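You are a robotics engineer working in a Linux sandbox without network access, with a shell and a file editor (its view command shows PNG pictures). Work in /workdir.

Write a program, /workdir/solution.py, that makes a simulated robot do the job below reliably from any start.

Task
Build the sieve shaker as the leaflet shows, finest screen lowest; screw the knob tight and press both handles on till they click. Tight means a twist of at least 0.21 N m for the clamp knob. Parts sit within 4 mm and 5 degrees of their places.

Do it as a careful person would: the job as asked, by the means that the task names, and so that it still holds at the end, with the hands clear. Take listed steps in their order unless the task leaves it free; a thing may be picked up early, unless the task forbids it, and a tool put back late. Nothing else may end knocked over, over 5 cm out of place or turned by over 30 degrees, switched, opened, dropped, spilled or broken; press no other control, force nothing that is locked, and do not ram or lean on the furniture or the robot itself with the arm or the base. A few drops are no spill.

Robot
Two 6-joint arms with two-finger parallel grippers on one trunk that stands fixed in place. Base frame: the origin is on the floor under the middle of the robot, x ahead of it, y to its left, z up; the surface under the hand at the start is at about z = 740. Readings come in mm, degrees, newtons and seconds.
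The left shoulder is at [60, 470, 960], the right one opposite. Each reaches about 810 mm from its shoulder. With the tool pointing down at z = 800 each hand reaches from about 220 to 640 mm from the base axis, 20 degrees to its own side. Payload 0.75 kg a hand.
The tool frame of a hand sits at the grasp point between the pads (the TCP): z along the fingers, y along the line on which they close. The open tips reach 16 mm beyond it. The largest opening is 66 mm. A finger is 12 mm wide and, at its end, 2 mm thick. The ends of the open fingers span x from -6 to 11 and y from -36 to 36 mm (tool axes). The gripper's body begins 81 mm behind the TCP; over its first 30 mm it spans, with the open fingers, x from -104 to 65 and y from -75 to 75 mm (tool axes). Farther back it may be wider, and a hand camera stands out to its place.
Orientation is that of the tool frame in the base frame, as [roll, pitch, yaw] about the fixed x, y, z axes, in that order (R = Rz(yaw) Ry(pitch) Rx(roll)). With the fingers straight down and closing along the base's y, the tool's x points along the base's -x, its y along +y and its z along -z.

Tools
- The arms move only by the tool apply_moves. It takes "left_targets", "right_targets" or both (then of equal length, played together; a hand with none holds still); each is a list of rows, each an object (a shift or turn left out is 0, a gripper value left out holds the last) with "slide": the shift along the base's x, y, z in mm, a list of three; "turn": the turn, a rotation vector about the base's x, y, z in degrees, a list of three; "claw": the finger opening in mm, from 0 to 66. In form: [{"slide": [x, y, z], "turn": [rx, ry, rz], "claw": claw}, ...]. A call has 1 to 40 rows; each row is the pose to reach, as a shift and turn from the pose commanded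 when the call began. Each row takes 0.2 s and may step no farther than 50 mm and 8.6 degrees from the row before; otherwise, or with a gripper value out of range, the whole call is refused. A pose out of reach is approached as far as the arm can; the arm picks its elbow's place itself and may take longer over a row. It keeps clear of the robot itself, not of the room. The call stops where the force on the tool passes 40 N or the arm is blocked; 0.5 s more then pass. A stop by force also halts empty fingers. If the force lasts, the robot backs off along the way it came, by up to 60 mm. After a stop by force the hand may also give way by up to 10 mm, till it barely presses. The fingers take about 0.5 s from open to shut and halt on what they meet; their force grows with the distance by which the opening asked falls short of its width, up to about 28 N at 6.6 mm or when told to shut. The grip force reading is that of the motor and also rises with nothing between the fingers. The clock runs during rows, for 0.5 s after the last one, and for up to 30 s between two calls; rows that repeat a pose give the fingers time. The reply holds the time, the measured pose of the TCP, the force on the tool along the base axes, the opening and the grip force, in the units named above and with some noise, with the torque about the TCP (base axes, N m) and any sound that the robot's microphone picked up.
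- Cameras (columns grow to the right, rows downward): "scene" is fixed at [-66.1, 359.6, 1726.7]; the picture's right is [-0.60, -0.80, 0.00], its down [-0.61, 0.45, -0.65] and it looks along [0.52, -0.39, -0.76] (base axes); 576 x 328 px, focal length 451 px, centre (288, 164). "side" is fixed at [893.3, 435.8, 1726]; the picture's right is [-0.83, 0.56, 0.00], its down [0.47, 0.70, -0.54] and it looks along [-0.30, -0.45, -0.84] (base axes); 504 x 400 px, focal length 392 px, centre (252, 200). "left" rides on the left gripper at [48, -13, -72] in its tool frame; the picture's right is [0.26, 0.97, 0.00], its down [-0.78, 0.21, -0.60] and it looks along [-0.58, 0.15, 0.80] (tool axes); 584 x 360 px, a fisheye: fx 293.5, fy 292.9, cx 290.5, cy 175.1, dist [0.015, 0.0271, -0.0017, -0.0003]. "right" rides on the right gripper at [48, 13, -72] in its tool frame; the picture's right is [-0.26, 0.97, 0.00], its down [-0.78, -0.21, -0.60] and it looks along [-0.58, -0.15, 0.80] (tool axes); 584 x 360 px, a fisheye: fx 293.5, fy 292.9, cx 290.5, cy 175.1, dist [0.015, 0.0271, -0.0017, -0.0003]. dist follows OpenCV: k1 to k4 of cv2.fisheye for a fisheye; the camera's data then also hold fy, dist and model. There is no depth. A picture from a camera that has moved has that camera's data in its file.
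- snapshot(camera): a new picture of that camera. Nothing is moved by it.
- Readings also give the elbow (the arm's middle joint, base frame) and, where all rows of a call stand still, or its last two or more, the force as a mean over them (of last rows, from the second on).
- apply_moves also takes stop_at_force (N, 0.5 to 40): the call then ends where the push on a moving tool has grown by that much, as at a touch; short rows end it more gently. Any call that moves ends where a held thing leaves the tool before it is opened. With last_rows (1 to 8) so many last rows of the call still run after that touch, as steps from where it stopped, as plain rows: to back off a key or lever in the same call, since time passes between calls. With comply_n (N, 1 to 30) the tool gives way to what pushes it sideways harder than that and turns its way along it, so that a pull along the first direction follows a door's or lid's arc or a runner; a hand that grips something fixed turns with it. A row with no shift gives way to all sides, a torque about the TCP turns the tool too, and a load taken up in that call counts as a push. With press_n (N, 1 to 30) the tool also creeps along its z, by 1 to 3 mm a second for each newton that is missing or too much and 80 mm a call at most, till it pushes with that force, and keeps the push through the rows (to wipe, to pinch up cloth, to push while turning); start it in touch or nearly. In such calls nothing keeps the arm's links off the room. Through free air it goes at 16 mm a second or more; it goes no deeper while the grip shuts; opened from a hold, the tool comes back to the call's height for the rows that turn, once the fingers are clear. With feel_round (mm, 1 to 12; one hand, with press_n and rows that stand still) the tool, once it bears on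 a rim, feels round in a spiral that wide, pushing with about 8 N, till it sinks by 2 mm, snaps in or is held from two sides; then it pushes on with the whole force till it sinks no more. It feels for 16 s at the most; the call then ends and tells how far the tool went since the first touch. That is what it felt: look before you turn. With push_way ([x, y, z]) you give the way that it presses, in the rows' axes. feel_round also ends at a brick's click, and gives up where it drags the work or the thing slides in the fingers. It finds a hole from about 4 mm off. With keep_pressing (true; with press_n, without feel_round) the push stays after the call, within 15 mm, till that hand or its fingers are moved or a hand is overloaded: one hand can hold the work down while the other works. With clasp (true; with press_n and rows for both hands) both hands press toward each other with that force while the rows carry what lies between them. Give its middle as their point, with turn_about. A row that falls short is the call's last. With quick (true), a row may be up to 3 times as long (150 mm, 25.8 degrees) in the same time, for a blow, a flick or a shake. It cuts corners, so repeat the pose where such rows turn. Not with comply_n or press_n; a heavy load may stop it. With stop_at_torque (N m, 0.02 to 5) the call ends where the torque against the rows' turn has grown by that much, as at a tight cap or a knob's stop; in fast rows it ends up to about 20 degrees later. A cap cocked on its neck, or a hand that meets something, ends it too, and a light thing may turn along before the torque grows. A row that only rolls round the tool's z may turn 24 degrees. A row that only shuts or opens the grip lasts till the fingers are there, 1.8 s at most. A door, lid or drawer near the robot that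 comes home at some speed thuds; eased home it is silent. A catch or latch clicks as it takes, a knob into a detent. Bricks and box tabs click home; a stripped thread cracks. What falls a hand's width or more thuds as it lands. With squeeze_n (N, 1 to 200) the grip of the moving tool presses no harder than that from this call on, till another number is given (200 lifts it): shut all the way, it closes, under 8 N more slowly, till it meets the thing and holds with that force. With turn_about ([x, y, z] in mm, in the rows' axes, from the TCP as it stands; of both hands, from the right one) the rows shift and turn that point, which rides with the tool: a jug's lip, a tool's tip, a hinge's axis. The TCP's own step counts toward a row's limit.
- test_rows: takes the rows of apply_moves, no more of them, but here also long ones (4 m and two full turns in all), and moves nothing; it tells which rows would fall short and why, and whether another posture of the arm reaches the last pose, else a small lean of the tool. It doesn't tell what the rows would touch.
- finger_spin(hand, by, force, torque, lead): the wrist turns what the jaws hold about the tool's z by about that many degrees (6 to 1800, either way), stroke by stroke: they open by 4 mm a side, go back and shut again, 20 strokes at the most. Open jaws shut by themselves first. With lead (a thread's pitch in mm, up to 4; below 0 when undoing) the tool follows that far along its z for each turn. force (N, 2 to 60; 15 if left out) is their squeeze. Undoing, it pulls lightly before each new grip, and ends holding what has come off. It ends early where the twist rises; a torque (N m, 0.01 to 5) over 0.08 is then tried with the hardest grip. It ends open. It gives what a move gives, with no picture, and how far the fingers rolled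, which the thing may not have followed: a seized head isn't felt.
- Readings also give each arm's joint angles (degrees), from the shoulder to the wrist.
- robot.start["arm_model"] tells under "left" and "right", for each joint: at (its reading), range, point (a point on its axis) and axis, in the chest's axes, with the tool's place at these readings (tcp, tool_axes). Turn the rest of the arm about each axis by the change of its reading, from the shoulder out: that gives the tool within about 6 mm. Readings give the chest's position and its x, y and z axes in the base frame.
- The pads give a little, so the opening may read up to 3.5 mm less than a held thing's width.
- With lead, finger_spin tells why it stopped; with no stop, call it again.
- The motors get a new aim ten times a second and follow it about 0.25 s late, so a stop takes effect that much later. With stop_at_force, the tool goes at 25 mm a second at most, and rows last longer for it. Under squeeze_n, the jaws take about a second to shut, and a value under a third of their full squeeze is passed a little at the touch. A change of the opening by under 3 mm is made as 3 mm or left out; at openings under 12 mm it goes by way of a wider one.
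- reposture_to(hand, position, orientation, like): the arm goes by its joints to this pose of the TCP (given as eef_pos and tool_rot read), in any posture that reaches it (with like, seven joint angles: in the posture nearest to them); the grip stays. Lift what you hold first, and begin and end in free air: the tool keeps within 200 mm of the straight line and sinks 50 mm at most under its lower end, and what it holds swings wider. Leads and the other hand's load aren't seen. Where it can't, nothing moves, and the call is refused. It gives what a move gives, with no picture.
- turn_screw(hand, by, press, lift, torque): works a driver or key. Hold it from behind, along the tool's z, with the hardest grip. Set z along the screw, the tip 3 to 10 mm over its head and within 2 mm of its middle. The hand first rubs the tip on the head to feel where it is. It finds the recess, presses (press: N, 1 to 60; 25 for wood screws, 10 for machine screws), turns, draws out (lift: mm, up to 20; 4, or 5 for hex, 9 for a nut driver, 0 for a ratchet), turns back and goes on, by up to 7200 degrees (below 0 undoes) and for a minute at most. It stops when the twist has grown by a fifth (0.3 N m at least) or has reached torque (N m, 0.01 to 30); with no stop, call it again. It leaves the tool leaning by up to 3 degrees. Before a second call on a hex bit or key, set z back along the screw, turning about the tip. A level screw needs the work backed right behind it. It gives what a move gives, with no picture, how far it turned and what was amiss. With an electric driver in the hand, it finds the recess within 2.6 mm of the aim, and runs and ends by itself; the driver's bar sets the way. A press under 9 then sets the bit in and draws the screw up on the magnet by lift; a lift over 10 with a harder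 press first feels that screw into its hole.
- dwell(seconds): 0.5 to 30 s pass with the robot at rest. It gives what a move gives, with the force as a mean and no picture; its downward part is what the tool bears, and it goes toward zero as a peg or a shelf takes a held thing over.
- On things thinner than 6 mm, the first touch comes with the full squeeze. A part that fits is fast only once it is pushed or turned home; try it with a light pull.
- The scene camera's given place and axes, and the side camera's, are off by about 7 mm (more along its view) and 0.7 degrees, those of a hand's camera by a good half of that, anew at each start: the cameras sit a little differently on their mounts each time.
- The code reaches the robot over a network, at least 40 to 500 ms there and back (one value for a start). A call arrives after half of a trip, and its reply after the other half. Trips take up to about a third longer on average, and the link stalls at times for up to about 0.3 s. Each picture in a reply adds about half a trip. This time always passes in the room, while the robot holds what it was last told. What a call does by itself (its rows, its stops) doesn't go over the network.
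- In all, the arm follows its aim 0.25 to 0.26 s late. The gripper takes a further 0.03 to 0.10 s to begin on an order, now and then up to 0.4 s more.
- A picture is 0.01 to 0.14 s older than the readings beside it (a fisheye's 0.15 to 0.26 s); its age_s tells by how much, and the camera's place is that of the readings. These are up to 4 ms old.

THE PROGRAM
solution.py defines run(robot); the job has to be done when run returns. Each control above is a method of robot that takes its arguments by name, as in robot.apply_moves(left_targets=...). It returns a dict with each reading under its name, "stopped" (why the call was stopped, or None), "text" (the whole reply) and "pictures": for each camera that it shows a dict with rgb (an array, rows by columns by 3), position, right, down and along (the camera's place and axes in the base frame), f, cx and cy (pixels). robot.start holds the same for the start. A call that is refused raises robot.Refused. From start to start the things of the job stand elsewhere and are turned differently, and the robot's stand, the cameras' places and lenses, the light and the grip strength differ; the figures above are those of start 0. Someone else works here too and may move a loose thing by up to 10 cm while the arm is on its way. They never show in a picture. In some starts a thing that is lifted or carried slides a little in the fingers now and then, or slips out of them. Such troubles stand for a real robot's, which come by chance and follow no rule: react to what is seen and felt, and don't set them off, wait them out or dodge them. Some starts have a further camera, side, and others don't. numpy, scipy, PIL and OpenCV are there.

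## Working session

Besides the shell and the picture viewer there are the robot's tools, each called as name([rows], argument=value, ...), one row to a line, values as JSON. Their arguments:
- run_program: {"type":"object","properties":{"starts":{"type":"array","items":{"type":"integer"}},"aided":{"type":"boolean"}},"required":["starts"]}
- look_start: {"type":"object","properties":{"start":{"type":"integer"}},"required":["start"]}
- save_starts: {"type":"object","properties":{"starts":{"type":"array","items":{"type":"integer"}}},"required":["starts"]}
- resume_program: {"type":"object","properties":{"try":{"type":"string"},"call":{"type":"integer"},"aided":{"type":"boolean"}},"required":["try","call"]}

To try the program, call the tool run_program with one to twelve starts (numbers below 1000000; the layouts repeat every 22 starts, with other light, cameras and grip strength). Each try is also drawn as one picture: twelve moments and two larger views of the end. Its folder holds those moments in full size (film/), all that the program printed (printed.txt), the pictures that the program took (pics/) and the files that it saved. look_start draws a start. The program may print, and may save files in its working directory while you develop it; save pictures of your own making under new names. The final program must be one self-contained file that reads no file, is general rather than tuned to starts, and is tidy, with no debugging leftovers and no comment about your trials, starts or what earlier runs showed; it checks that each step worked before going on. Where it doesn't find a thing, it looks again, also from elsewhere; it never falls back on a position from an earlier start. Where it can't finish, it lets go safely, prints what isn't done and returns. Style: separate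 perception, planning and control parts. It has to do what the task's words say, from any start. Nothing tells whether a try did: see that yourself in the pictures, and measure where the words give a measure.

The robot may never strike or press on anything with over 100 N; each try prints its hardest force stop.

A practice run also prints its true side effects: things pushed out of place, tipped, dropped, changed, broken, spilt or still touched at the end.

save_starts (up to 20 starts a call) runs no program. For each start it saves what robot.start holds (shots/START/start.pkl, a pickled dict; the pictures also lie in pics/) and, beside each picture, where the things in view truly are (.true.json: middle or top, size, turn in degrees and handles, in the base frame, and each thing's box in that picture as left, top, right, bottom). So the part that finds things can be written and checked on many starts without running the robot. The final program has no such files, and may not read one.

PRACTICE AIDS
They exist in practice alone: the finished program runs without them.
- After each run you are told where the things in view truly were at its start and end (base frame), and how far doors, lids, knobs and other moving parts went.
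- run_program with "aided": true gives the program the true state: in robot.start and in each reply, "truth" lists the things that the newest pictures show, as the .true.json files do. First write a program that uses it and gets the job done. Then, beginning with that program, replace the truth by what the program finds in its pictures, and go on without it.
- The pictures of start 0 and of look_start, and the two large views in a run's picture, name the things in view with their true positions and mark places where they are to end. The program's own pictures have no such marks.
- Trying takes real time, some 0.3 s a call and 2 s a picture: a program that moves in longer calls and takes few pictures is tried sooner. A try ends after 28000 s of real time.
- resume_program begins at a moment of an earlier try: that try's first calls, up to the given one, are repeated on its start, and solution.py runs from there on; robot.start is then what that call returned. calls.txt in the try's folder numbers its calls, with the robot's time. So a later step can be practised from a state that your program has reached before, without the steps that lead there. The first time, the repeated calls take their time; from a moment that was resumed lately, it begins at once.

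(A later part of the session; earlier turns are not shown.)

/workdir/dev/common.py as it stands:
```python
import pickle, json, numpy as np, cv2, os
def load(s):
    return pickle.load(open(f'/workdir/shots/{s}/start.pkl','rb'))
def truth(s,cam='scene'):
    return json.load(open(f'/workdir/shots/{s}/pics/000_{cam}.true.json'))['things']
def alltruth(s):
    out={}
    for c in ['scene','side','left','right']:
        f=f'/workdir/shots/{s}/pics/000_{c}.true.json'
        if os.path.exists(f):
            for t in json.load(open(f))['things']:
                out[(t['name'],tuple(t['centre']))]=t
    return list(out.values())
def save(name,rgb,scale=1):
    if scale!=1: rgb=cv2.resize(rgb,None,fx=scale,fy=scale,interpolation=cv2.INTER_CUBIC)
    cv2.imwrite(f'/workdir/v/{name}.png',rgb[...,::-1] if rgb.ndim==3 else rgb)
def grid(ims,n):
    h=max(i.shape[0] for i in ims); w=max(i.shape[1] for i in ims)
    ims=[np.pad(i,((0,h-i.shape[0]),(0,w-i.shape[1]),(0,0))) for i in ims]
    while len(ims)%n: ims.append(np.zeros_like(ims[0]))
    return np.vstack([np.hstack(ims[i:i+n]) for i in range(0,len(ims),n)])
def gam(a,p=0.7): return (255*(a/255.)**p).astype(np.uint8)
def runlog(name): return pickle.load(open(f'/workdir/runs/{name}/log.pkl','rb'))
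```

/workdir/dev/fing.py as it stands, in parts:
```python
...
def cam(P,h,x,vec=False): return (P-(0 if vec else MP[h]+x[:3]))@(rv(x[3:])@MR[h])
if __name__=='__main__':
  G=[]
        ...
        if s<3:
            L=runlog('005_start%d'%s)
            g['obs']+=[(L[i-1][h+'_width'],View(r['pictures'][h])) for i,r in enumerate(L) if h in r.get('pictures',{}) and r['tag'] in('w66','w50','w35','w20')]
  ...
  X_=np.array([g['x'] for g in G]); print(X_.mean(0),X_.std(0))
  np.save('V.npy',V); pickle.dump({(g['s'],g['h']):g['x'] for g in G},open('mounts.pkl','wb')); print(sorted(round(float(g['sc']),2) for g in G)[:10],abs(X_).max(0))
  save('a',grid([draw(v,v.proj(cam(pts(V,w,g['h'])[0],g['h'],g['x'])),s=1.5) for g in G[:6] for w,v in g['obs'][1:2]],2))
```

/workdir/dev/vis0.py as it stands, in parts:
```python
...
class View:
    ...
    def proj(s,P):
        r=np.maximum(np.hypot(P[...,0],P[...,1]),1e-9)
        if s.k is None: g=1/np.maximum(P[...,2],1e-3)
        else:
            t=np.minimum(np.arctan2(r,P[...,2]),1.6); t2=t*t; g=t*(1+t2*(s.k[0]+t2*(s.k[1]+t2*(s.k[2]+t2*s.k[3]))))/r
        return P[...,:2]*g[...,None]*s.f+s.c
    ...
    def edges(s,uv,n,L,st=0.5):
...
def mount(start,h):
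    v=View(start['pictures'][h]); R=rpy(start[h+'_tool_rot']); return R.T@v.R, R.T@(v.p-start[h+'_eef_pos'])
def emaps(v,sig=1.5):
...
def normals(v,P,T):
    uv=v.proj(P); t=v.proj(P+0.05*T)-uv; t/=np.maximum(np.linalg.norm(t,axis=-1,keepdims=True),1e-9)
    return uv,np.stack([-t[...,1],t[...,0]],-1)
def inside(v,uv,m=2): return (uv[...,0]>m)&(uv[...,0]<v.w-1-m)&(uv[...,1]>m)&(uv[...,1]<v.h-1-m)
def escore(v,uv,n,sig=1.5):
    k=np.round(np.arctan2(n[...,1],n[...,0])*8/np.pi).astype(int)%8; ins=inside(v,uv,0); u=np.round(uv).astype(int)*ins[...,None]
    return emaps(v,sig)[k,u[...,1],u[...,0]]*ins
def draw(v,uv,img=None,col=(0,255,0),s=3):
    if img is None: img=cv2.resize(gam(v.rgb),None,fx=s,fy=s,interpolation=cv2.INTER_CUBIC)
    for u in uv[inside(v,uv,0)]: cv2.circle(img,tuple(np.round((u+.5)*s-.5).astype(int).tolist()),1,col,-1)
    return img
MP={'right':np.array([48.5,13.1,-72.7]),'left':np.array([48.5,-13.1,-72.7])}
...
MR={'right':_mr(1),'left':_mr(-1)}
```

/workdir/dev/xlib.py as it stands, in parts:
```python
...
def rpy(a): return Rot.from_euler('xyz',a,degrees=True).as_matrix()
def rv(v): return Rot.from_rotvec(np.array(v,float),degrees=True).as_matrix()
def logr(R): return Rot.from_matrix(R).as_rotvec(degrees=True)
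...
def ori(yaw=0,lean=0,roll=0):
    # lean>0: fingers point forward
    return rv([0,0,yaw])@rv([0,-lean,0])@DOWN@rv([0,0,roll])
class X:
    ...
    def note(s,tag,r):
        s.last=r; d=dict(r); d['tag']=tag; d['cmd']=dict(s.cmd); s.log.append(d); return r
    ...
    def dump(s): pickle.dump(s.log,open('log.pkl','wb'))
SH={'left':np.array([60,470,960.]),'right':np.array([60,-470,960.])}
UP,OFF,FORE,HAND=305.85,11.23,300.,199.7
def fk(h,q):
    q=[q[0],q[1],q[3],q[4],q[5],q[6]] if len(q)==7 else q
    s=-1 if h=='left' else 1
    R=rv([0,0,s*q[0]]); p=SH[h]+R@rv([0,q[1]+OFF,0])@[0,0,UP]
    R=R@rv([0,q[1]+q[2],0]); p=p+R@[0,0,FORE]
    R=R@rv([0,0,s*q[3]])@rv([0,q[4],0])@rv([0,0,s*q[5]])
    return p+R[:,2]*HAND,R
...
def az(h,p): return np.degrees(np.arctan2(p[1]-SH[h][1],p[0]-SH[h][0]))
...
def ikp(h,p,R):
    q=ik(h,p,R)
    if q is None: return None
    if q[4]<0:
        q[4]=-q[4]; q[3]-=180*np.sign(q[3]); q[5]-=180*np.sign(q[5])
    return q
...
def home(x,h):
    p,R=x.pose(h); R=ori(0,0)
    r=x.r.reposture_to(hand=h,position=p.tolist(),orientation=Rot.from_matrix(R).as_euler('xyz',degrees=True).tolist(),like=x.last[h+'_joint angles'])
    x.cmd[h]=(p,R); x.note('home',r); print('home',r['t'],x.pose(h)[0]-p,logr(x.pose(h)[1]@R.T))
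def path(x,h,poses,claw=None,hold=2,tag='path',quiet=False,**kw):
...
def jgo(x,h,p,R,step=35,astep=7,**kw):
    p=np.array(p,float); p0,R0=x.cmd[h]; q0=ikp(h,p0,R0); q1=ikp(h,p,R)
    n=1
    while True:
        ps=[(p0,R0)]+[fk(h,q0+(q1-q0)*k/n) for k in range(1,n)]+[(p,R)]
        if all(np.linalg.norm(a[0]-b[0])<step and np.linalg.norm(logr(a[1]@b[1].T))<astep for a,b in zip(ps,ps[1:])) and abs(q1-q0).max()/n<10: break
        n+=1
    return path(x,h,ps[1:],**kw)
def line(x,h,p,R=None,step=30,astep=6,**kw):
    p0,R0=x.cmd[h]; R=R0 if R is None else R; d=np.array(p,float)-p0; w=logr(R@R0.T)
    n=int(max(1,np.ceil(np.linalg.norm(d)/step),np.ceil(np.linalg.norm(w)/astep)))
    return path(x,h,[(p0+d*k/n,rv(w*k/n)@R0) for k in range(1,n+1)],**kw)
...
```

```bash
cd /workdir/dev; cat > geo.py <<'E'
from vis0 import *
import sys
MOUNT=pickle.load(open('mounts.pkl','rb'))
PAR=dict(
 screen=dict(R=60.5,h=15,ri=57.5,rl=56,zl=10,rm=48,hr=11,hz=31,b=4.6),
 cover=dict(R=60.5,h=11,hr=15,hz=29,b=4.6),
 pan=dict(R=55,h=30,ri=53,zf=2.5,hr=10,hz=30,b=4.6),
 hoop=dict(R=55,h=30,ri=50),
 washer=dict(R=14,h=10,b=4.6),
 handle=dict(R=14,R0=14,h=72,c=4),
 knob=dict(R=19,h=29,z=15,hr=11),
 base=dict(a=125,b=62.5,h=15,rr=4,rz=195,px=100,pr=4,pz=37))
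FIX={('screen','R'),('cover','R'),('pan','R'),('hoop','R'),('base','a'),('washer','R'),('handle','R'),('knob','R')}
def kind(n): return [k for k in PAR if k in n][0]
def circ(r,z,n,c=(0,0)):
    a=np.arange(n)*2*np.pi/n; return np.c_[c[0]+r*np.cos(a),c[1]+r*np.sin(a),0*a+z],np.c_[-np.sin(a),np.cos(a),0*a]
def seg(a,b,n,e=.5):
    a=np.array(a,float);b=np.array(b,float); t=((np.arange(n)+e)/(n-1+2*e))[:,None]; return a+(b-a)*t,np.tile((b-a)/np.linalg.norm(b-a),(n,1))
def sil(r,z0,z1,n,eye,c=(0,0),r1=None):
    d=eye[:2]-c; D=max(np.hypot(*d),r+1e-3+1); out=[]; r1=r if r1 is None else r1
    for s in(-1,1):
        a=np.arctan2(d[1],d[0])+s*np.arccos(r/D); u=np.array([np.cos(a),np.sin(a)]); out.append(seg([*(c+r*u),z0],[*(c+r1*u),z1],n))
    return out
def model(k,p,eye):
    g=lambda *a:[p[x] for x in a]
    if k=='screen':
        R,h,ri,rl,zl,rm,hr,hz,b=p.values()
        return [circ(R,0,60),circ(R,h,80),circ(ri,h,60),circ(rl,zl,60),circ(rm,zl,60),circ(hr,hz,30),circ(b,hz,20)]+sil(hr,zl+1,hz,6,eye)+sil(R,0,h,3,eye),[(ri,R,0,h),(0,R,0,zl),(0,hr,0,hz)]
    if k=='cover':
        R,h,hr,hz,b=p.values()
        return [circ(R,0,80),circ(R,h,80),circ(hr,h,30),circ(hr,hz,30),circ(b,hz,20)]+sil(hr,h,hz,6,eye)+sil(R,0,h,3,eye),[(0,R,0,h),(0,hr,0,hz)]
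    if k=='pan':
        R,h,ri,zf,hr,hz,b=p.values()
        return [circ(R,0,60),circ(R,h,80),circ(ri,h,60),circ(ri,zf,40),circ(hr,hz,30),circ(b,hz,20)]+sil(hr,zf,hz,6,eye)+sil(R,0,h,6,eye),[(ri,R,0,h),(0,R,0,zf),(0,hr,0,hz)]
    if k=='hoop':
        R,h,ri=p.values(); return [circ(R,0,80),circ(R,h,80),circ(ri,h,80),circ(ri,0,80)]+sil(R,0,h,6,eye),[(ri,R,0,h)]
    if k=='washer':
        R,h,b=p.values(); return [circ(R,0,30),circ(R,h,30),circ(b,h,20)]+sil(R,0,h,3,eye),[(0,R,0,h)]
    if k=='handle':
        R,R0,h,c=p.values(); P,T=circ(R-c*.4,h-c*.3,30); m=P[:,:2]@eye[:2]<0 if np.hypot(*eye[:2])>0 else None
        return [circ(R0,0,30),(P[m],T[m])]+sil(R0,0,h-c,20,eye,r1=R),[(0,min(R,R0)-.3,0,h-c)]
    if k=='knob':
        R,h,z,hr=p.values(); a=np.radians(30+60*np.arange(7)); C=R*np.c_[np.cos(a),np.sin(a)]
        return [circ(hr,0,24)]+sil(hr,0,z,5,eye)+[seg([*C[i],zz],[*C[i+1],zz],5) for i in range(6) for zz in(z,h)]+[seg([*C[i],z],[*C[i],h],3) for i in range(6)],[(0,hr,0,z),(0,R*.866,z,h)]
    if k=='base':
        a,b,h,rr,rz,px,pr,pz=p.values(); C=[(a,b),(-a,b),(-a,-b),(a,-b),(a,b)]; E=[]
        for i in range(4):
            mid=(np.array(C[i])+C[i+1])/2; near=(eye[:2]-mid)@mid>0
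            E.append(seg([*C[i],0 if near else h],[*C[i+1],0 if near else h],40 if i%2==0 else 20,1.5))
        E+=sil(rr,h+2,rz-2,30,eye)
        for c,r,z in((0,rr,rz),(px,pr,pz),(-px,pr,pz)):
            P,T=circ(r-1,z,12,(c,0)); m=(P[:,:2]-[c,0])@(eye[:2]-[c,0])*np.sign(eye[2]-z)<-.4*(r-1)*np.hypot(eye[0]-c,eye[1]); E.append((P[m],T[m]))
            if c: E+=sil(r,h+1,z-2,6,eye,np.array([c,0]))
        return E,[(0,rr,0,rz)]
def hidden(P,eye,solids,eps=.25):
    d=eye-P; out=np.zeros(len(P),bool); dz=np.where(abs(d[:,2])<1e-6,1e-6,d[:,2]); dd=(d[:,:2]**2).sum(1)+1e-9; tc=-(P[:,:2]*d[:,:2]).sum(1)/dd
    rad=lambda t:np.hypot(*(P[:,:2]+d[:,:2]*t[:,None]).T)
    for r0,r1,z0,z1 in solids:
        ta,tb=(z0+eps-P[:,2])/dz,(z1-eps-P[:,2])/dz; t0=np.maximum(np.minimum(ta,tb),0); t1=np.minimum(np.maximum(ta,tb),1)
        out|=(t1>t0)&(rad(np.clip(tc,t0,t1))<r1-eps)&(np.maximum(rad(t0),rad(t1))>r0+eps)
    return out
FH=[[(9,0,15.3),(-1,0,15.3),(9,2.4,15.3),(-1,2.4,15.3),(-29,7,-62),(-29,28,-62),(21.5,6,-44),(21,27,-44),(20,7,-66),(20,28,-66)],[(x,y,z) for x,z in((21,-43),(29,-50),(33,-58),(32,-66),(10,-66)) for y in(6,29)]]
def fmask(v,h,x,w):
    m=np.zeros((v.h,v.w),np.uint8)
    for sg in(1,-1):
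        for H in FH:
            H=(np.array(H,float)+[0,w/2,0])*[1,sg,1]; P=(H[:,None,None]+(H[None,:,None]-H[:,None,None])*np.linspace(0,1,5)[:,None]).reshape(-1,3)
            uv=v.proj((P-MP[h]-x[:3])@(rv(x[3:])@MR[h])); cv2.fillConvexPoly(m,cv2.convexHull(np.round(uv).astype(np.int32)),1)
    return cv2.dilate(m,np.ones((7,7),np.uint8))>0
def objpose(t): return rv([0,0,t['yaw']]),np.array([*t['centre'][:2],740.])
def points(t,eye,par=None):
    Ro,po=objpose(t); k=kind(t['name']); E,S=model(k,(par or PAR)[k],(eye-po)@Ro)
    return np.vstack([e[0] for e in E])@Ro.T+po,np.vstack([e[1] for e in E])@Ro.T
def visible(fr,t,P,uv):
    v=fr['v']; ok=inside(v,uv,4); u=np.round(uv).astype(int)*ok[:,None]; ok&=~fr['mask'][u[:,1],u[:,0]]
    for o in fr['T']:
        Ro,po=objpose(o); k=kind(o['name']); e=(fr['p']-po)@Ro; S=model(k,PAR[k],e)[1]
        if o is not t: S=[(a-1,b+1,c,d+1) for a,b,c,d in S]
        ok&=~hidden((P-po)@Ro,e,S)
    return ok
def frames(name,s):
    L=runlog(name); F=[]
    for i,r in enumerate(L):
        for h in('left','right'):
            if h in r.get('pictures',{}) and not(r['tag'][0]=='w' and r['tag'][1].isdigit()):
                q=L[i-1]; v=View(r['pictures'][h]); x=MOUNT[s,h]; Rt=rpy(q[h+'_tool_rot']); pt=np.array(q[h+'_eef_pos'])
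                F.append(dict(s=s,h=h,v=v,i=i,tag=r['tag'],q=np.array(q[h+'_joint angles']),Rt=Rt,pt=pt,R=Rt@rv(x[3:])@MR[h],p=pt+Rt@(MP[h]+x[:3]),x=x,mask=fmask(v,h,x,q[h+'_width']),T=[t for t in r['truth'] if 'leaflet' not in t['name']],run=name,cmd=q['cmd'][h]))
    return F
def allpts(fr):
    PP=[];TT=[]
    for t in fr['T']:
        P,T=points(t,fr['p']); ok=visible(fr,t,P,fr['v'].proj((P-fr['p'])@fr['R'])); PP.append(P[ok]);TT.append(T[ok])
    return np.vstack(PP),np.vstack(TT)
def coarse(fr):
    v=fr['v']; rng=np.random.default_rng(0); P,T=allpts(fr); ix=rng.permutation(len(P))[:300]; P=P[ix];T=T[ix]
    c=fr['pt']-fr['Rt'][:,2]*150; best=np.zeros((1,6)); 
    for sig,n,sc,keep in((4,2500,1,40),(3,1500,.3,25),(2,1200,.15,10),(1.5,800,.07,1)):
        X=best[rng.integers(len(best),size=n)]+rng.normal(size=(n,6))*[5,5,6,2.5,2.5,2.5]*sc; X[:len(best)]=best
        Q=Rot.from_rotvec(X[:,3:],degrees=True).as_matrix(); R=Q@fr['R']; p=c+Q@(fr['p']-c)+X[:,:3]
        uv,nn=normals(v,(P-p[:,None])@R,T@R); s=escore(v,uv,nn,sig).mean(1); o=np.argsort(-s)[:keep]; best=X[o]
    fr['R'],fr['p'],fr['sc']=R[o[0]],p[o[0]],s[o[0]]
def match(fr,Ls):
    v=fr['v']; fr['C']=[]
    for t in fr['T']:
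        P,T=points(t,fr['p']); uv,n=normals(v,(P-fr['p'])@fr['R'],T@fr['R']); ok=visible(fr,t,P,uv)
        if ok.sum()<10: continue
        off,st=v.edges(uv[ok],n[ok],Ls); dist=np.linalg.norm(P[ok]-fr['p'],axis=1)
        fr['C'].append((t,ok,P[ok],uv[ok]+n[ok]*off[:,None],n[ok],st/(st+.04)*np.minimum(1,200/dist),fr['p'].copy()))
def jac(fr,P,q,n):
    f=lambda x:((fr['v'].proj((P-fr['p']-x[:3])@(rv(x[3:])@fr['R']))-q)*n).sum(1); r=f(np.zeros(6))
    return r,np.array([(f(e*1e-3)-r)/1e-3 for e in np.eye(6)]).T
def refine(fr,seq=(5,4,3,2,1.5)):
    for Ls in seq:
        match(fr,Ls); P,q,n,w=[np.concatenate([c[k] for c in fr['C']]) for k in(2,3,4,5)]
        for it in range(3):
            r,J=jac(fr,P,q,n); W=w*w/(1+(r/(Ls/3))**2)**2; H=J.T@(J*W[:,None])+np.eye(6)*.05; d=-np.linalg.solve(H,J.T@(W*r)); fr['p']=fr['p']+d[:3]; fr['R']=rv(d[3:])@fr['R']
    fr['med']=np.median(abs(r)); fr['H']=H; fr['n']=len(r)
def bundle(F,Ls):
    keys=[(k,a) for k in PAR for a in PAR[k] if (k,a) not in FIX]; N=len(keys); HH=np.eye(N)*2; bb=np.zeros(N)
    for fr in F:
        match(fr,Ls); Js=[];rs=[];ws=[]
        for t,ok,P,q,n,w,eye in fr['C']:
            r,J=jac(fr,P,q,n); G=np.zeros((len(r),N)); k=kind(t['name'])
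            for j,(kk,a) in enumerate(keys):
                if kk==k:
                    P2=points(t,eye,{k:dict(PAR[k],**{a:PAR[k][a]+1e-3})})[0]
                    if len(P2)==len(ok): G[:,j]=(((fr['v'].proj((P2[ok]-fr['p'])@fr['R'])-q)*n).sum(1)-r)/1e-3
            Js.append(np.c_[J,G]);rs.append(r);ws.append(w)
        J=np.vstack(Js);r=np.concatenate(rs);W=np.concatenate(ws)**2/(1+(r/(Ls/2.5))**2)**2; H=J.T@(J*W[:,None]); b=J.T@(W*r); A=np.linalg.solve(H[:6,:6]+.05*np.eye(6),H[:6,6:])
        HH+=H[6:,6:]-H[6:,:6]@A; bb+=b[6:]-A.T@b[:6]
    d=-np.linalg.solve(HH,bb)
    for (k,a),x in zip(keys,d): PAR[k][a]+=1.3*x
def show(fr,s=1.5): return draw(fr['v'],fr['v'].proj((allpts(fr)[0]-fr['p'])@fr['R']),s=s)
def free(fr): fr['v']._M={}; fr['v']._F=None
if __name__=='__main__':
    F=[]
    for s in range(3):
        for fr in frames('005_start%d'%s,s): coarse(fr); refine(fr); free(fr); F.append(fr)
    print(np.percentile([f['sc'] for f in F],[5,25,50,75]),np.percentile([f['med'] for f in F],[25,50,75,95]))
    pickle.dump((F,PAR),open('F.pkl','wb'))
    save('a',grid([show(f,1) for f in F[:36:3]],3))
E
time python3 geo.py
```

```text
[0.47 0.53 0.58 0.63] [0.52 0.59 0.68 0.81]
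real	3m19.801s
user	3m8.855s
sys	0m3.672s
```

View /workdir/v/a.png

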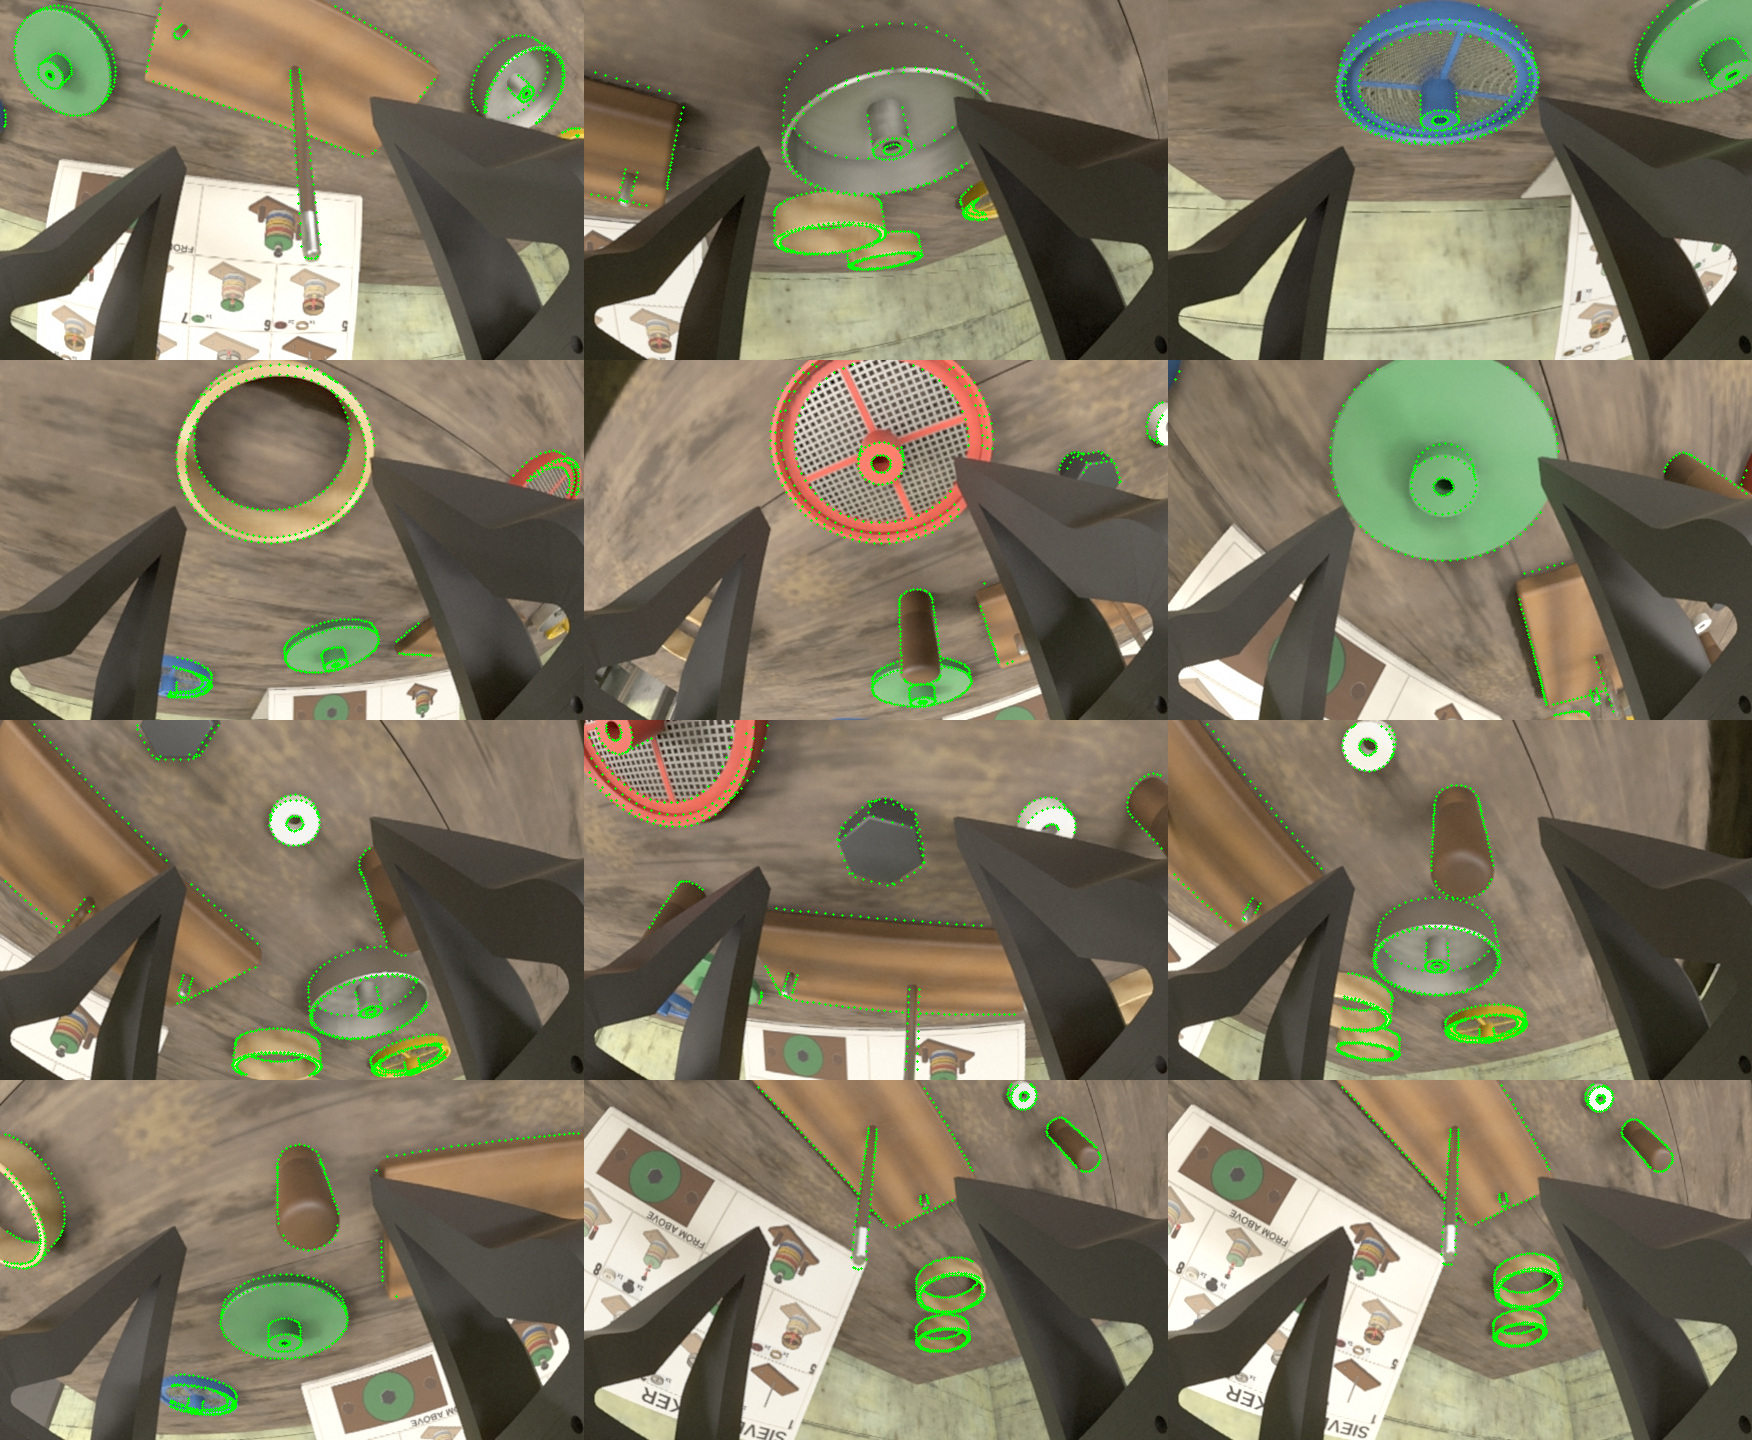

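```bash
cd /workdir/dev; python3 - <<'E'
s=open('geo.py').read()
s=s.replace("base=dict(a=125,b=62.5,h=15,rr=4,rz=195,px=100,pr=4,pz=37)","base=dict(a=124,b=61.5,h=17,rr=4,rz=194,px=100,pr=4,pz=40,z0=3)").replace("a,b,h,rr,rz,px,pr,pz=p.values()","a,b,h,rr,rz,px,pr,pz,z0=p.values()").replace("0 if near else h","z0 if near else h").replace("('base','a'),","")
open('geo.py','w').write(s)
E
cat > geo2.py <<'E'
from geo import *
import geo
F,_=pickle.load(open('F.pkl','rb'))
F=[f for f in F if f['sc']>.42]
sub=F[::2]
for it,Ls in enumerate((6,6,5,4,4,3,3,2,2,1.5)):
    bundle(sub,Ls)
    for f in sub: refine(f,(Ls*.7,))
    if it in(4,9): print(it,np.median([f['med'] for f in sub]),{k:{a:round(float(b),1) for a,b in p.items()} for k,p in PAR.items()})
for f in F: refine(f); free(f)
pickle.dump((F,PAR),open('F2.pkl','wb'))
E
time python3 geo2.py
```

```text
4 0.4159537885567658 {'screen': {'R': 60.5, 'h': 14.6, 'ri': 57.7, 'rl': 57.3, 'zl': 7.9, 'rm': 48.1, 'hr': 11.1, 'hz': 30.5, 'b': 4.1}, 'cover': {'R': 60.5, 'h': 9.1, 'hr': 15.6, 'hz': 28.1, 'b': 4.1}, 'pan': {'R': 55.0, 'h': 28.8, 'ri': 55.0, 'zf': 1.4, 'hr': 10.0, 'hz': 26.9, 'b': 4.1}, 'hoop': {'R': 55.0, 'h': 29.2, 'ri': 49.4}, 'washer': {'R': 14.0, 'h': 9.6, 'b': 4.2}, 'handle': {'R': 14.0, 'R0': 12.5, 'h': 71.6, 'c': 3.2}, 'knob': {'R': 19.0, 'h': 27.9, 'z': 15.8, 'hr': 10.6}, 'base': {'a': 124.3, 'b': 61.5, 'h': 18.2, 'rr': 3.7, 'rz': 194.6, 'px': 100.0, 'pr': 3.6, 'pz': 39.0, 'z0': 2.5}}
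9 0.396239171010601 {'screen': {'R': 60.5, 'h': 14.7, 'ri': 57.5, 'rl': 57.0, 'zl': 7.9, 'rm': 48.1, 'hr': 11.1, 'hz': 30.5, 'b': 4.1}, 'cover': {'R': 60.5, 'h': 9.0, 'hr': 15.7, 'hz': 28.0, 'b': 4.1}, 'pan': {'R': 55.0, 'h': 28.8, 'ri': 55.0, 'zf': 1.5, 'hr': 10.0, 'hz': 26.8, 'b': 4.1}, 'hoop': {'R': 55.0, 'h': 29.4, 'ri': 49.4}, 'washer': {'R': 14.0, 'h': 9.6, 'b': 4.2}, 'handle': {'R': 14.0, 'R0': 12.5, 'h': 71.6, 'c': 3.2}, 'knob': {'R': 19.0, 'h': 27.8, 'z': 15.9, 'hr': 10.5}, 'base': {'a': 124.3, 'b': 61.5, 'h': 18.3, 'rr': 3.7, 'rz': 194.6, 'px': 99.9, 'pr': 3.6, 'pz': 39.1, 'z0': 2.6}}
real	3m57.708s
user	5m0.398s
sys	0m0.557s
```

```bash
cd /workdir/dev; cat > kin.py <<'E'
from geo import *
F,P_=pickle.load(open('F2.pkl','rb')); PAR.update(P_)
def chain(h,q):
    s=-1 if h=='left' else 1; O=[];A=[]
    R=rv([0,0,s*q[0]]); O+=[SH[h],SH[h]]; A+=[np.array([0,0,s*1.]),R[:,1]]
    p=SH[h]+R@rv([0,q[1]+OFF,0])@[0,0,UP]; O.append(p); A.append(R[:,1])
    R=R@rv([0,q[1]+q[2],0]); p=p+R@[0,0,FORE]; O+=[p,p,p]; A.append(s*R[:,2])
    R=R@rv([0,0,s*q[3]]); A.append(R[:,1]); R=R@rv([0,q[4],0]); A.append(s*R[:,2]); R=R@rv([0,0,s*q[5]])
    return np.array(O),np.array(A),p+R[:,2]*HAND,R
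def torque(h,q):
    O,A,p,R=chain(h,q)
    M=[(.8,(O[1]+O[2])/2*0.7+O[2]*.3,1),(.55,O[2]*.6+O[3]*.4,2),(.45,O[2]*.15+O[3]*.85,2),(.12,O[3]+R[:,2]*50,4),(.6,O[3]+R[:,2]*110-R[:,0]*22,5)]
    return np.array([sum(A[j]@np.cross(c-O[j],[0,0,-9.81*m]) for m,c,k in M if k>=j) for j in range(6)])/1000
if __name__=='__main__':
  D=[]
  for f in F:
    x=f['x']; Rt=f['R']@(rv(x[3:])@MR[f['h']]).T; pt=f['p']-Rt@(MP[f['h']]+x[:3])
    q=ikp(f['h'],f['pt'],f['Rt']); qt=ikp(f['h'],pt,Rt); C=np.linalg.inv(f['H']); sd=np.sqrt(np.diag(C))*.5
    if qt is None or q is None: continue
    D.append(dict(s=f['s'],h=f['h'],q=q,dq=qt-q,dp=pt-f['pt'],dr=logr(Rt@f['Rt'].T),tau=torque(f['h'],q),sd=sd,med=f['med'],sc=f['sc'],pt=pt,Rt=Rt,pr=f['pt'],Rr=f['Rt'],qc=ikp(f['h'],*f['cmd']),H=f['H'],pc=f['p'],Rc=f['R'],x=x,i=f['i']))
  pickle.dump(D,open('D.pkl','wb'))
  for d in D:
    if d['s']==0 and d['h']=='right' and d['sd'][:3].max()<.3: print(d['q'].round(0),'dq',d['dq'].round(1),'tau',d['tau'][1:].round(2),'dp',d['dp'].round(0),'dr',d['dr'].round(1))
  for s in range(3):
    for h in('right','left'):
        E=[d for d in D if d['s']==s and d['h']==h]; print(s,h,len(E),np.median([d['dq'] for d in E],0),np.median([d['dp'] for d in E],0),np.median([np.linalg.norm(d['dr']) for d in E]))
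E
python3 kin.py
```

```text
[56. 59. 46. -3. 46.  9.] dq [-0.4  1.7 -3.8  0.4  4.1  0.3] tau [10.56  4.22  0.04  0.46  0.  ] dp [ 3. -3. -2.] dr [-1.5  1.5 -1. ]
[ 47.  60.  43.  25.  51. -24.] dq [-0.3  2.  -4.4 -0.8  4.5  1.9] tau [10.58  4.21 -0.24  0.36  0.03] dp [ 0. -2. -1.] dr [-1.4  2.   0. ]
[ 66.  52.  68. -59.  35.  56.] dq [-0.6  0.4 -1.6  1.6  2.  -1.2] tau [ 9.89  3.87  0.3   0.1  -0.05] dp [ 9. -5.  3.] dr [-0.4  0.1 -2.2]
[-11.  39.  83.  31.  31. -61.] dq [ 0.4  1.3 -2.3 -1.7  2.8  2.8] tau [ 8.88  3.74 -0.22  0.3  -0.01] dp [ 2.  6. -4.] dr [1.1 2.  0.2]
[-13.  10. 121.  11.  48. -60.] dq [ 0.4  1.2 -1.5 -0.4  2.4  1.5] tau [ 5.45  3.01 -0.15  0.06  0.01] dp [ 0.  2. -1.] dr [ 0.5  2.2 -0.5]
[-21.  10. 130.  32.  39. -92.] dq [ 0.6  1.  -1.5 -0.6  2.3  2. ] tau [ 5.07  2.62 -0.22 -0.04  0.  ] dp [ 2.  5. -0.] dr [1.4 1.8 0. ]
[ -35.   23.  120.   43.   59. -129.] dq [ 0.6  0.8 -1.3 -0.2  2.3  1.7] tau [ 5.98  2.22 -0.31 -0.39  0.01] dp [3. 5. 2.] dr [1.8 1.3 0.4]
[ 40.  17. 113.  -0.  50.  56.] dq [-0.6  0.9 -1.3 -0.1  2.4  0.1] tau [ 6.23  3.05  0.08  0.07 -0.  ] dp [ 1. -4. -0.] dr [-1.3  1.5 -0.7]
[ 30.  10. 129.  23.  31. -55.] dq [-0.4  0.9 -1.2  0.3  2.1  0.2] tau [ 5.23  2.78 -0.14  0.16  0.01] dp [-1.  1. -2.] dr [-0.1  2.  -0.2]
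[  19.   26.  110.   32.   58. -125.] dq [-0.1  0.8 -1.4 -0.2  2.6  1. ] tau [ 6.67  2.56 -0.3  -0.28  0.  ] dp [-1.  1.  2.] dr [-0.   2.2  0.1]
[ 26.  39.  86. -37.  43.  91.] dq [-0.2  1.4 -2.6  0.5  3.2 -0.2] tau [8.6  3.41 0.32 0.05 0.01] dp [ 3. -5. -1.] dr [-1.3  1.  -1.9]
[ 49.  46.  61.   0.  72. -15.] dq [-0.6  1.2 -2.5  0.3  3.4  0.1] tau [ 9.52  3.87 -0.03  0.14 -0.  ] dp [ 3. -5.  1.] dr [-1.4  1.6 -0.8]
[ 36.  35.  92.  36.  44. -97.] dq [-0.5  1.1 -1.9  0.1  3.3  0.4] tau [ 8.18  3.32 -0.32  0.03 -0.01] dp [-0. -0. -0.] dr [-0.1  2.4  0.6]
[ 50.  35.  91.  -5.  38. -16.] dq [-0.7  0.8 -1.7  1.1  2.9 -0.8] tau [ 8.32  3.46 -0.01  0.31 -0.02] dp [ 3. -4. -1.] dr [-1.2  1.7 -0.8]
[ 49.  36.  88. -14.  53.  44.] dq [-0.6  0.8 -1.8  0.4  2.8  0. ] tau [ 8.31  3.4   0.17  0.13 -0.01] dp [ 3. -5.  0.] dr [-1.4  1.1 -1.4]
[ 55.  33.  99. -34.  41. 111.] dq [-0.7  0.6 -1.4  0.5  2.3 -0.4] tau [ 7.7   3.01  0.28 -0.03  0.02] dp [ 6. -5.  1.] dr [-1.3  0.3 -1.7]
[ 71.  52.  78. -54.  79. 110.] dq [-0.6 -0.  -0.7 -0.5  1.6  0.5] tau [ 8.85  2.85  0.49 -0.41 -0.04] dp [ 6. -4.  6.] dr [-0.3 -1.3 -1.6]
[ 53.  46.  61.   4.  65. -26.] dq [-0.8  1.  -2.4  0.5  3.5 -0. ] tau [ 9.59  3.96 -0.09  0.22 -0.  ] dp [ 3. -5.  2.] dr [-1.3  1.8 -0.6]
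[ 45.  48.  63.  23.  63. -77.] dq [-0.5  1.  -2.2  0.1  3.2  0.6] tau [ 9.55  3.8  -0.34  0.09  0.  ] dp [ 1. -3.  1.] dr [-1.   1.9  0.1]
[ 65.  42.  73. -26.  55.  96.] dq [-0.8  0.5 -1.3  0.5  2.3 -0.3] tau [9.08 3.68 0.33 0.07 0.02] dp [ 6. -6.  1.] dr [-1.2  0.6 -1.6]
[ 26.  23. 101.  -2.  50.  30.] dq [-0.3  1.4 -2.4  0.   3.4  0.6] tau [7.19 3.45 0.07 0.19 0.  ] dp [ 1. -2. -1.] dr [-1.   2.2 -0.9]
[ 40.  30.  93. -28.  60. 128.] dq [-0.5  1.  -2.   0.2  2.9  0. ] tau [ 7.63  3.18  0.33 -0.15  0.02] dp [ 3. -5.  2.] dr [-1.4  0.8 -1.7]
[ 44.  19. 125. -72.  33. 108.] dq [-0.7  0.9 -1.8  0.8  2.  -0.6] tau [ 5.99  2.64  0.26 -0.23 -0.01] dp [10. -4.  3.] dr [-0.9 -0.8 -2. ]
[ 43.  21.  96. -21.  36.  40.] dq [-0.6  1.2 -2.1  1.   2.8 -0.5] tau [7.49 3.91 0.18 0.37 0.  ] dp [ 5. -4. -2.] dr [-1.1  1.5 -1.5]
[ 28.  32.  86.  26.  38. -35.] dq [-0.2  1.1 -2.  -0.5  3.   1.4] tau [ 8.45  3.87 -0.19  0.34  0.01] dp [-0.  1. -2.] dr [-0.3  2.3 -0.1]
0 right 39 [-0.48  1.12 -2.06  0.18  2.87  0.3 ] [ 1.93 -3.74 -0.76] 2.3013792705348255
0 left 33 [-0.92  0.64 -1.24  1.39  1.82  1.56] [ 3.19  4.81 -0.64] 3.3708941261401613
1 right 39 [-0.69  0.26 -0.35  1.28  0.61 -0.65] [ 1.43 -2.74 -0.7 ] 1.3484082673211495
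1 left 33 [ 0.94  0.77 -0.68 -2.9   0.25 -1.01] [-1.85 -5.23 -2.16] 4.261146767890503
2 right 38 [ 0.07  0.41 -0.65 -0.58  0.89  1.05] [ 0.64 -0.56 -0.27] 1.1048573678130795
2 left 35 [-0.86 -0.23  0.01  2.09 -0.03  0.83] [3.27 3.2  0.88] 3.18632792342248
```

```bash
cd /workdir/dev; cat > kin2.py <<'E'
from kin import *
D=[d for d in pickle.load(open('D.pkl','rb')) if d['sc']>.45 and d['med']<.7 and d['sd'][:3].max()<.6]
def feats(d):
    h,q=d['h'],d['q']; O,A,p,R=chain(h,q); Jq=np.vstack([np.cross(A,p-O).T*np.pi/180,A.T]); I=np.eye(3); Z=np.zeros((3,3))
    rot=lambda ax,o:np.vstack([np.cross(ax,p-o).T*np.pi/180,ax.T])
    up=(O[2]-O[1])/UP; fo=(O[3]-O[2])/FORE
    return dict(off=Jq,base_t=np.vstack([I,Z]),base_r=rot(I[:2],SH[h]),len=np.vstack([np.c_[up,fo],np.zeros((3,2))]),tool_t=np.vstack([R,Z]),tool_r=np.vstack([Z,R]),comp=(Jq*d['tau'])[:,1:5],sgn=(Jq*np.tanh(d['tau']/.03))[:,3:5],
      world_r=np.vstack([Z,I]),scale=np.r_[(p-[500,0,800])/100,0,0,0][:,None],gain=Jq*(q-[0,30,90,0,50,0])/57,hyst=Jq*np.tanh((d['qc']-q)/.15),
      sin=np.hstack([Jq*np.sin(np.radians(q)),Jq*np.cos(np.radians(q))]),
      tilt=np.vstack([Z[:,:1],np.cross(R[:,2],[0,0,-1])[:,None]]))
S=np.array([1,1,1,3,3,3.])
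def fit(E,keys,v=False):
    A=np.vstack([np.hstack([feats(d)[k] for k in keys])*S[:,None] for d in E]); b=np.concatenate([np.r_[d['dp'],d['dr']]*S for d in E]); w=np.ones(len(b))
    for it in range(5):
        x=np.linalg.solve(A.T@(A*w[:,None])+.02*np.eye(A.shape[1]),A.T@(w*b)); r=b-A@x; w=1/(1+(r/1.)**2)
    r=r.reshape(-1,6)/S
    if v:
        i=0
        for k in keys: n=feats(E[0])[k].shape[1]; print('   ',k,x[i:i+n],end=''); i+=n
        print()
    return 1.48*np.median(abs(r[:,:3])),1.48*np.median(abs(r[:,3:]))
GG=[[d for d in D if d['s']==s and d['h']==h] for s in range(3) for h in('right','left')]
if __name__=='__main__':
  print([len(g) for g in GG])
  cur=[]
  for step in range(7):
    sc={k:np.array([fit(g,cur+[k]) for g in GG]).mean(0) for k in feats(D[0]) if k not in cur}
    o=sorted(sc,key=lambda k:sc[k]@[1,3]); print([(k,sc[k].round(2).tolist()) for k in o[:4]]); cur.append(o[0])
  for g in GG: print(np.array(fit(g,cur[:4],True)))
E
python3 kin2.py
```

```text
[36, 31, 32, 25, 35, 30]
[('off', [0.94, 0.24]), ('sin', [0.85, 0.5]), ('world_r', [3.11, 0.54]), ('tool_r', [3.11, 0.92])]
[('base_t', [0.62, 0.19]), ('sin', [0.6, 0.23]), ('world_r', [0.87, 0.14]), ('base_r', [0.73, 0.2])]
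[('base_r', [0.43, 0.13]), ('world_r', [0.55, 0.13]), ('tool_r', [0.58, 0.14]), ('sin', [0.52, 0.16])]
[('sin', [0.37, 0.13]), ('tool_r', [0.42, 0.12]), ('world_r', [0.43, 0.12]), ('sgn', [0.39, 0.14])]
[('tool_r', [0.37, 0.12]), ('gain', [0.36, 0.13]), ('sgn', [0.36, 0.13]), ('comp', [0.35, 0.13])]
[('tool_t', [0.35, 0.12]), ('comp', [0.34, 0.12]), ('gain', [0.35, 0.12]), ('hyst', [0.35, 0.12])]
[('world_r', [0.35, 0.11]), ('scale', [0.33, 0.12]), ('comp', [0.34, 0.12]), ('tilt', [0.34, 0.12])]
    off [-0.09 -0.11 -0.27 -0.41  1.83  1.05]    base_t [ 6.67  0.64 -0.19]    base_r [0.03 0.51]    sin [ 0.02 -0.13  0.01  0.04  0.44  0.01  0.15 -0.15 -0.04  0.1   0.24  0.01]
[0.42 0.14]
    off [-0.3   0.71  0.11  1.39  1.5   1.72]    base_t [4.99 0.98 0.89]    base_r [-0.14 -0.01]    sin [-0.17 -0.59  0.14  0.01 -0.31 -0.03 -0.06 -0.41  0.13 -0.08 -0.21 -0.04]
[0.34 0.12]
    off [-0.31 -0.41  0.38  0.94  0.76 -0.29]    base_t [ 3.84 -0.66 -1.52]    base_r [0.1  0.07]    sin [ 0.05  0.17  0.01  0.06 -0.13 -0.02 -0.08 -0.08 -0.04  0.2  -0.16  0.03]
[0.39 0.12]
    off [ 0.75  0.84 -0.39 -2.41 -0.22 -1.24]    base_t [ 0.22 -2.04 -0.15]    base_r [ 0.24 -0.37]    sin [-0.03 -0.25  0.33  0.16  0.22  0.01  0.06 -0.3  -0.01 -0.07  0.12 -0.01]
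[0.4  0.11]
    off [ 0.18 -0.76 -0.11 -0.68 -0.13  1.14]    base_t [ 1.51  0.72 -1.04]    base_r [-0.02  0.17]    sin [-0.09  0.59 -0.06  0.17  0.84 -0.09  0.    0.38 -0.15  0.01  0.49 -0.01]
[0.31 0.14]
    off [-0.47  0.98  0.03  1.79  0.16  1.06]    base_t [ 1.81  1.69 -1.01]    base_r [-0.27  0.39]    sin [-0.15 -0.95 -0.12  0.06  0.11 -0.09  0.07 -0.86 -0.02 -0.14  0.17  0.13]
[0.37 0.17]
```

```bash
cd /workdir/dev; cat > fric.py <<'E'
from kin import *
for s in range(3):
  L=runlog('005_start%d'%s)
  for h in('right','left'):
    A=[]
    for i,r in enumerate(L[:-1]):
        if 'rows' in r and r['rows'][0]==h and L[i+1].get('pictures') and len(r['rows'][1])>6:
            P=r['rows'][1]; qc=ikp(h,*P[-1]); qp=ikp(h,*P[-7]); q=ikp(h,np.array(r[h+'_eef_pos']),rpy(r[h+'_tool_rot'])); qj=np.delete(r[h+'_joint angles'],2)
            A.append((qj-qc,(qc-qp)/3,torque(h,qc)))
    e,v,t=map(np.array,zip(*A)); out=[]
    for j in range(6):
        m=abs(v[:,j])>.3; M=np.c_[np.ones(len(e)),np.sign(v[:,j]),v[:,j],t[:,j]][m]; x=np.linalg.lstsq(M,e[m,j],rcond=None)[0]; out.append('%s %.2f'%(x,np.std(e[m,j]-M@x)))
    print(s,h,len(e)); print('   '+' | '.join(out[:3])); print('   '+' | '.join(out[3:]))
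E
python3 fric.py
```

```text
0 right 33
   [ 0.03 -0.08  0.03  0.  ] 0.08 | [ 0.13 -0.71 -0.03  0.11] 0.16 | [ 0.02 -0.28 -0.05  0.12] 0.20
   [ 0.03 -0.06 -0.02  0.66] 0.18 | [-0.04 -0.15 -0.02  0.17] 0.18 | [-0.05 -0.18 -0.    0.12] 0.21
0 left 25
   [ 0.01 -0.18  0.1   0.  ] 0.10 | [-0.54 -0.87 -0.01  0.2 ] 0.15 | [-0.02 -0.46  0.05  0.12] 0.28
   [-0.02 -0.01 -0.05  0.57] 0.20 | [-0.1  -0.19  0.05  0.64] 0.21 | [-0.04  0.07 -0.05  3.97] 0.24
1 right 27
   [ 0.02 -0.19  0.05  0.  ] 0.11 | [-0.11 -0.74 -0.07  0.14] 0.15 | [-0.62 -0.34 -0.03  0.35] 0.13
   [-0.02  0.01 -0.04  0.89] 0.18 | [-0.12 -0.09 -0.05 -0.03] 0.15 | [-0.05 -0.24 -0.01 -1.76] 0.21
1 left 21
   [ 0.   -0.26  0.14  0.  ] 0.08 | [-0.02 -0.79 -0.05  0.13] 0.14 | [ 0.8  -0.23 -0.03 -0.07] 0.24
   [-0.01 -0.   -0.05  0.68] 0.21 | [-0.03 -0.06 -0.04  0.29] 0.21 | [-0.03 -0.11 -0.02  2.18] 0.25
2 right 28
   [ 0.04 -0.11  0.02  0.  ] 0.09 | [-0.2  -0.73 -0.05  0.16] 0.18 | [ 0.41 -0.33 -0.01 -0.01] 0.32
   [-0.04 -0.05 -0.03  0.87] 0.19 | [ 0.03 -0.09 -0.02  0.39] 0.20 | [ 0.01 -0.14 -0.02  3.2 ] 0.27
2 left 27
   [-0.   -0.03  0.01  0.  ] 0.12 | [-0.82 -0.97 -0.03  0.22] 0.15 | [-0.06 -0.16 -0.09  0.17] 0.27
   [ 0.11 -0.14 -0.06  0.45] 0.21 | [ 0.05 -0.27 -0.02 -0.07] 0.25 | [-0.08 -0.4   0.01 -2.07] 0.28
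```

```bash
cd /workdir; cat > dev/x1.py <<'E'
def run(robot):
    x=X(robot); h='right'
    try:
        home(x,'left'); home(x,'right')
        line(x,'left',[300,300,1020])
        p=np.array([540,-190,990.]); R=ori(az(h,p),38); jgo(x,h,p,R,hold=3)
        for i in range(3): x.note('dwell',robot.dwell(seconds=1))
        q=ikp(h,p,R)
        for j in range(6):
            st=[.1,.3,.2,.2,.2,.2][j]
            for s in [1]*5+[-1]*9+[1]*4:
                q[j]+=s*st; path(x,h,[fk(h,q)],hold=0,tag='j%d'%j)
        for k in range(12): line(x,h,x.cmd[h][0]+[0,0,-5],hold=0,tag='dn')
        for k in range(12): line(x,h,x.cmd[h][0]+[0,0,5],hold=0,tag='up')
        line(x,h,x.cmd[h][0]+[0,0,-40],hold=0,tag='sf',stop_at_force=5)
        line(x,h,x.cmd[h][0]+[0,0,-40],hold=0,tag='sf',stop_at_force=3)
        line(x,h,x.cmd[h][0]+[0,0,-40],hold=0,tag='sf',stop_at_force=2)
    finally:
        x.dump()
E
cat dev/xlib.py dev/x1.py > solution.py
```

```text
(no output)
```

run_program(starts=[0])

```text
start 0: the program ran to its end; ended at 117 s after 142 calls; force stops 0; side effects: none; picture: runs/006_start0/film.png
truly, at the start (base frame, mm): shaker base middle [570.0, -106.0, 837.0], turned -95.0 degrees; catch pan middle [485.0, 127.0, 755.0], turned -57.0 degrees; fine screen middle [716.0, -507.0, 755.0], turned -94.0 degrees; wooden hoop middle [736.0, 308.0, 755.0], turned -90.0 degrees; medium screen middle [530.0, 342.0, 755.0], turned -95.0 degrees; wooden hoop middle [412.0, -500.0, 755.0], turned -95.0 degrees; coarse screen middle [357.0, -231.0, 755.0], turned -98.0 degrees; wooden hoop middle [643.0, 171.0, 755.0], turned -102.0 degrees; shaker cover middle [631.0, -335.0, 754.0], turned -93.0 degrees; thick washer middle [427.0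, -44.0, 745.0], turned -98.0 degrees; clamp knob middle [429.0, -125.0, 754.0], turned -78.0 degrees; wooden handle middle [405.0, 17.0, 776.0], turned -69.0 degrees; wooden handle middle [486.0, -274.0, 776.0], turned -79.0 degrees
truly, at the end (base frame, mm): shaker base middle [570.0, -106.0, 837.0], turned -95.0 degrees; catch pan middle [485.0, 127.0, 755.0], turned -57.0 degrees; fine screen middle [716.0, -507.0, 755.0], turned -94.0 degrees; wooden hoop middle [736.0, 308.0, 755.0], turned -90.0 degrees; medium screen middle [530.0, 342.0, 755.0], turned -95.0 degrees; wooden hoop middle [412.0, -500.0, 755.0], turned -95.0 degrees; coarse screen middle [357.0, -231.0, 755.0], turned -98.0 degrees; wooden hoop middle [643.0, 171.0, 755.0], turned -102.0 degrees; shaker cover middle [631.0, -335.0, 754.0], turned -93.0 degrees; thick washer middle [427.0, -44.0, 745.0], turned -98.0 degrees; clamp knob middle [429.0, -125.0, 754.0], turned -78.0 degrees; wooden handle middle [405.0, 17.0, 776.0], turned -69.0 degrees; wooden handle middle [486.0, -274.0, 776.0], turned -79.0 degrees; shaker leaflet middle [844.0, -143.0, 873.0], turned -81.0 degrees
home 0.8 [ 0.1  0.5 -6.5] [0.69894569 0.60121364 0.19633049]
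home 1.6 [-0.5 -0.2 -4.9] [-0.40104314  0.59929883  0.20209176]
139 sf [] stopped in row 1 (right hand): the force on the tool changed by as much as was asked; the commanded pose now lies on the row's line, as far along as the tool got
```

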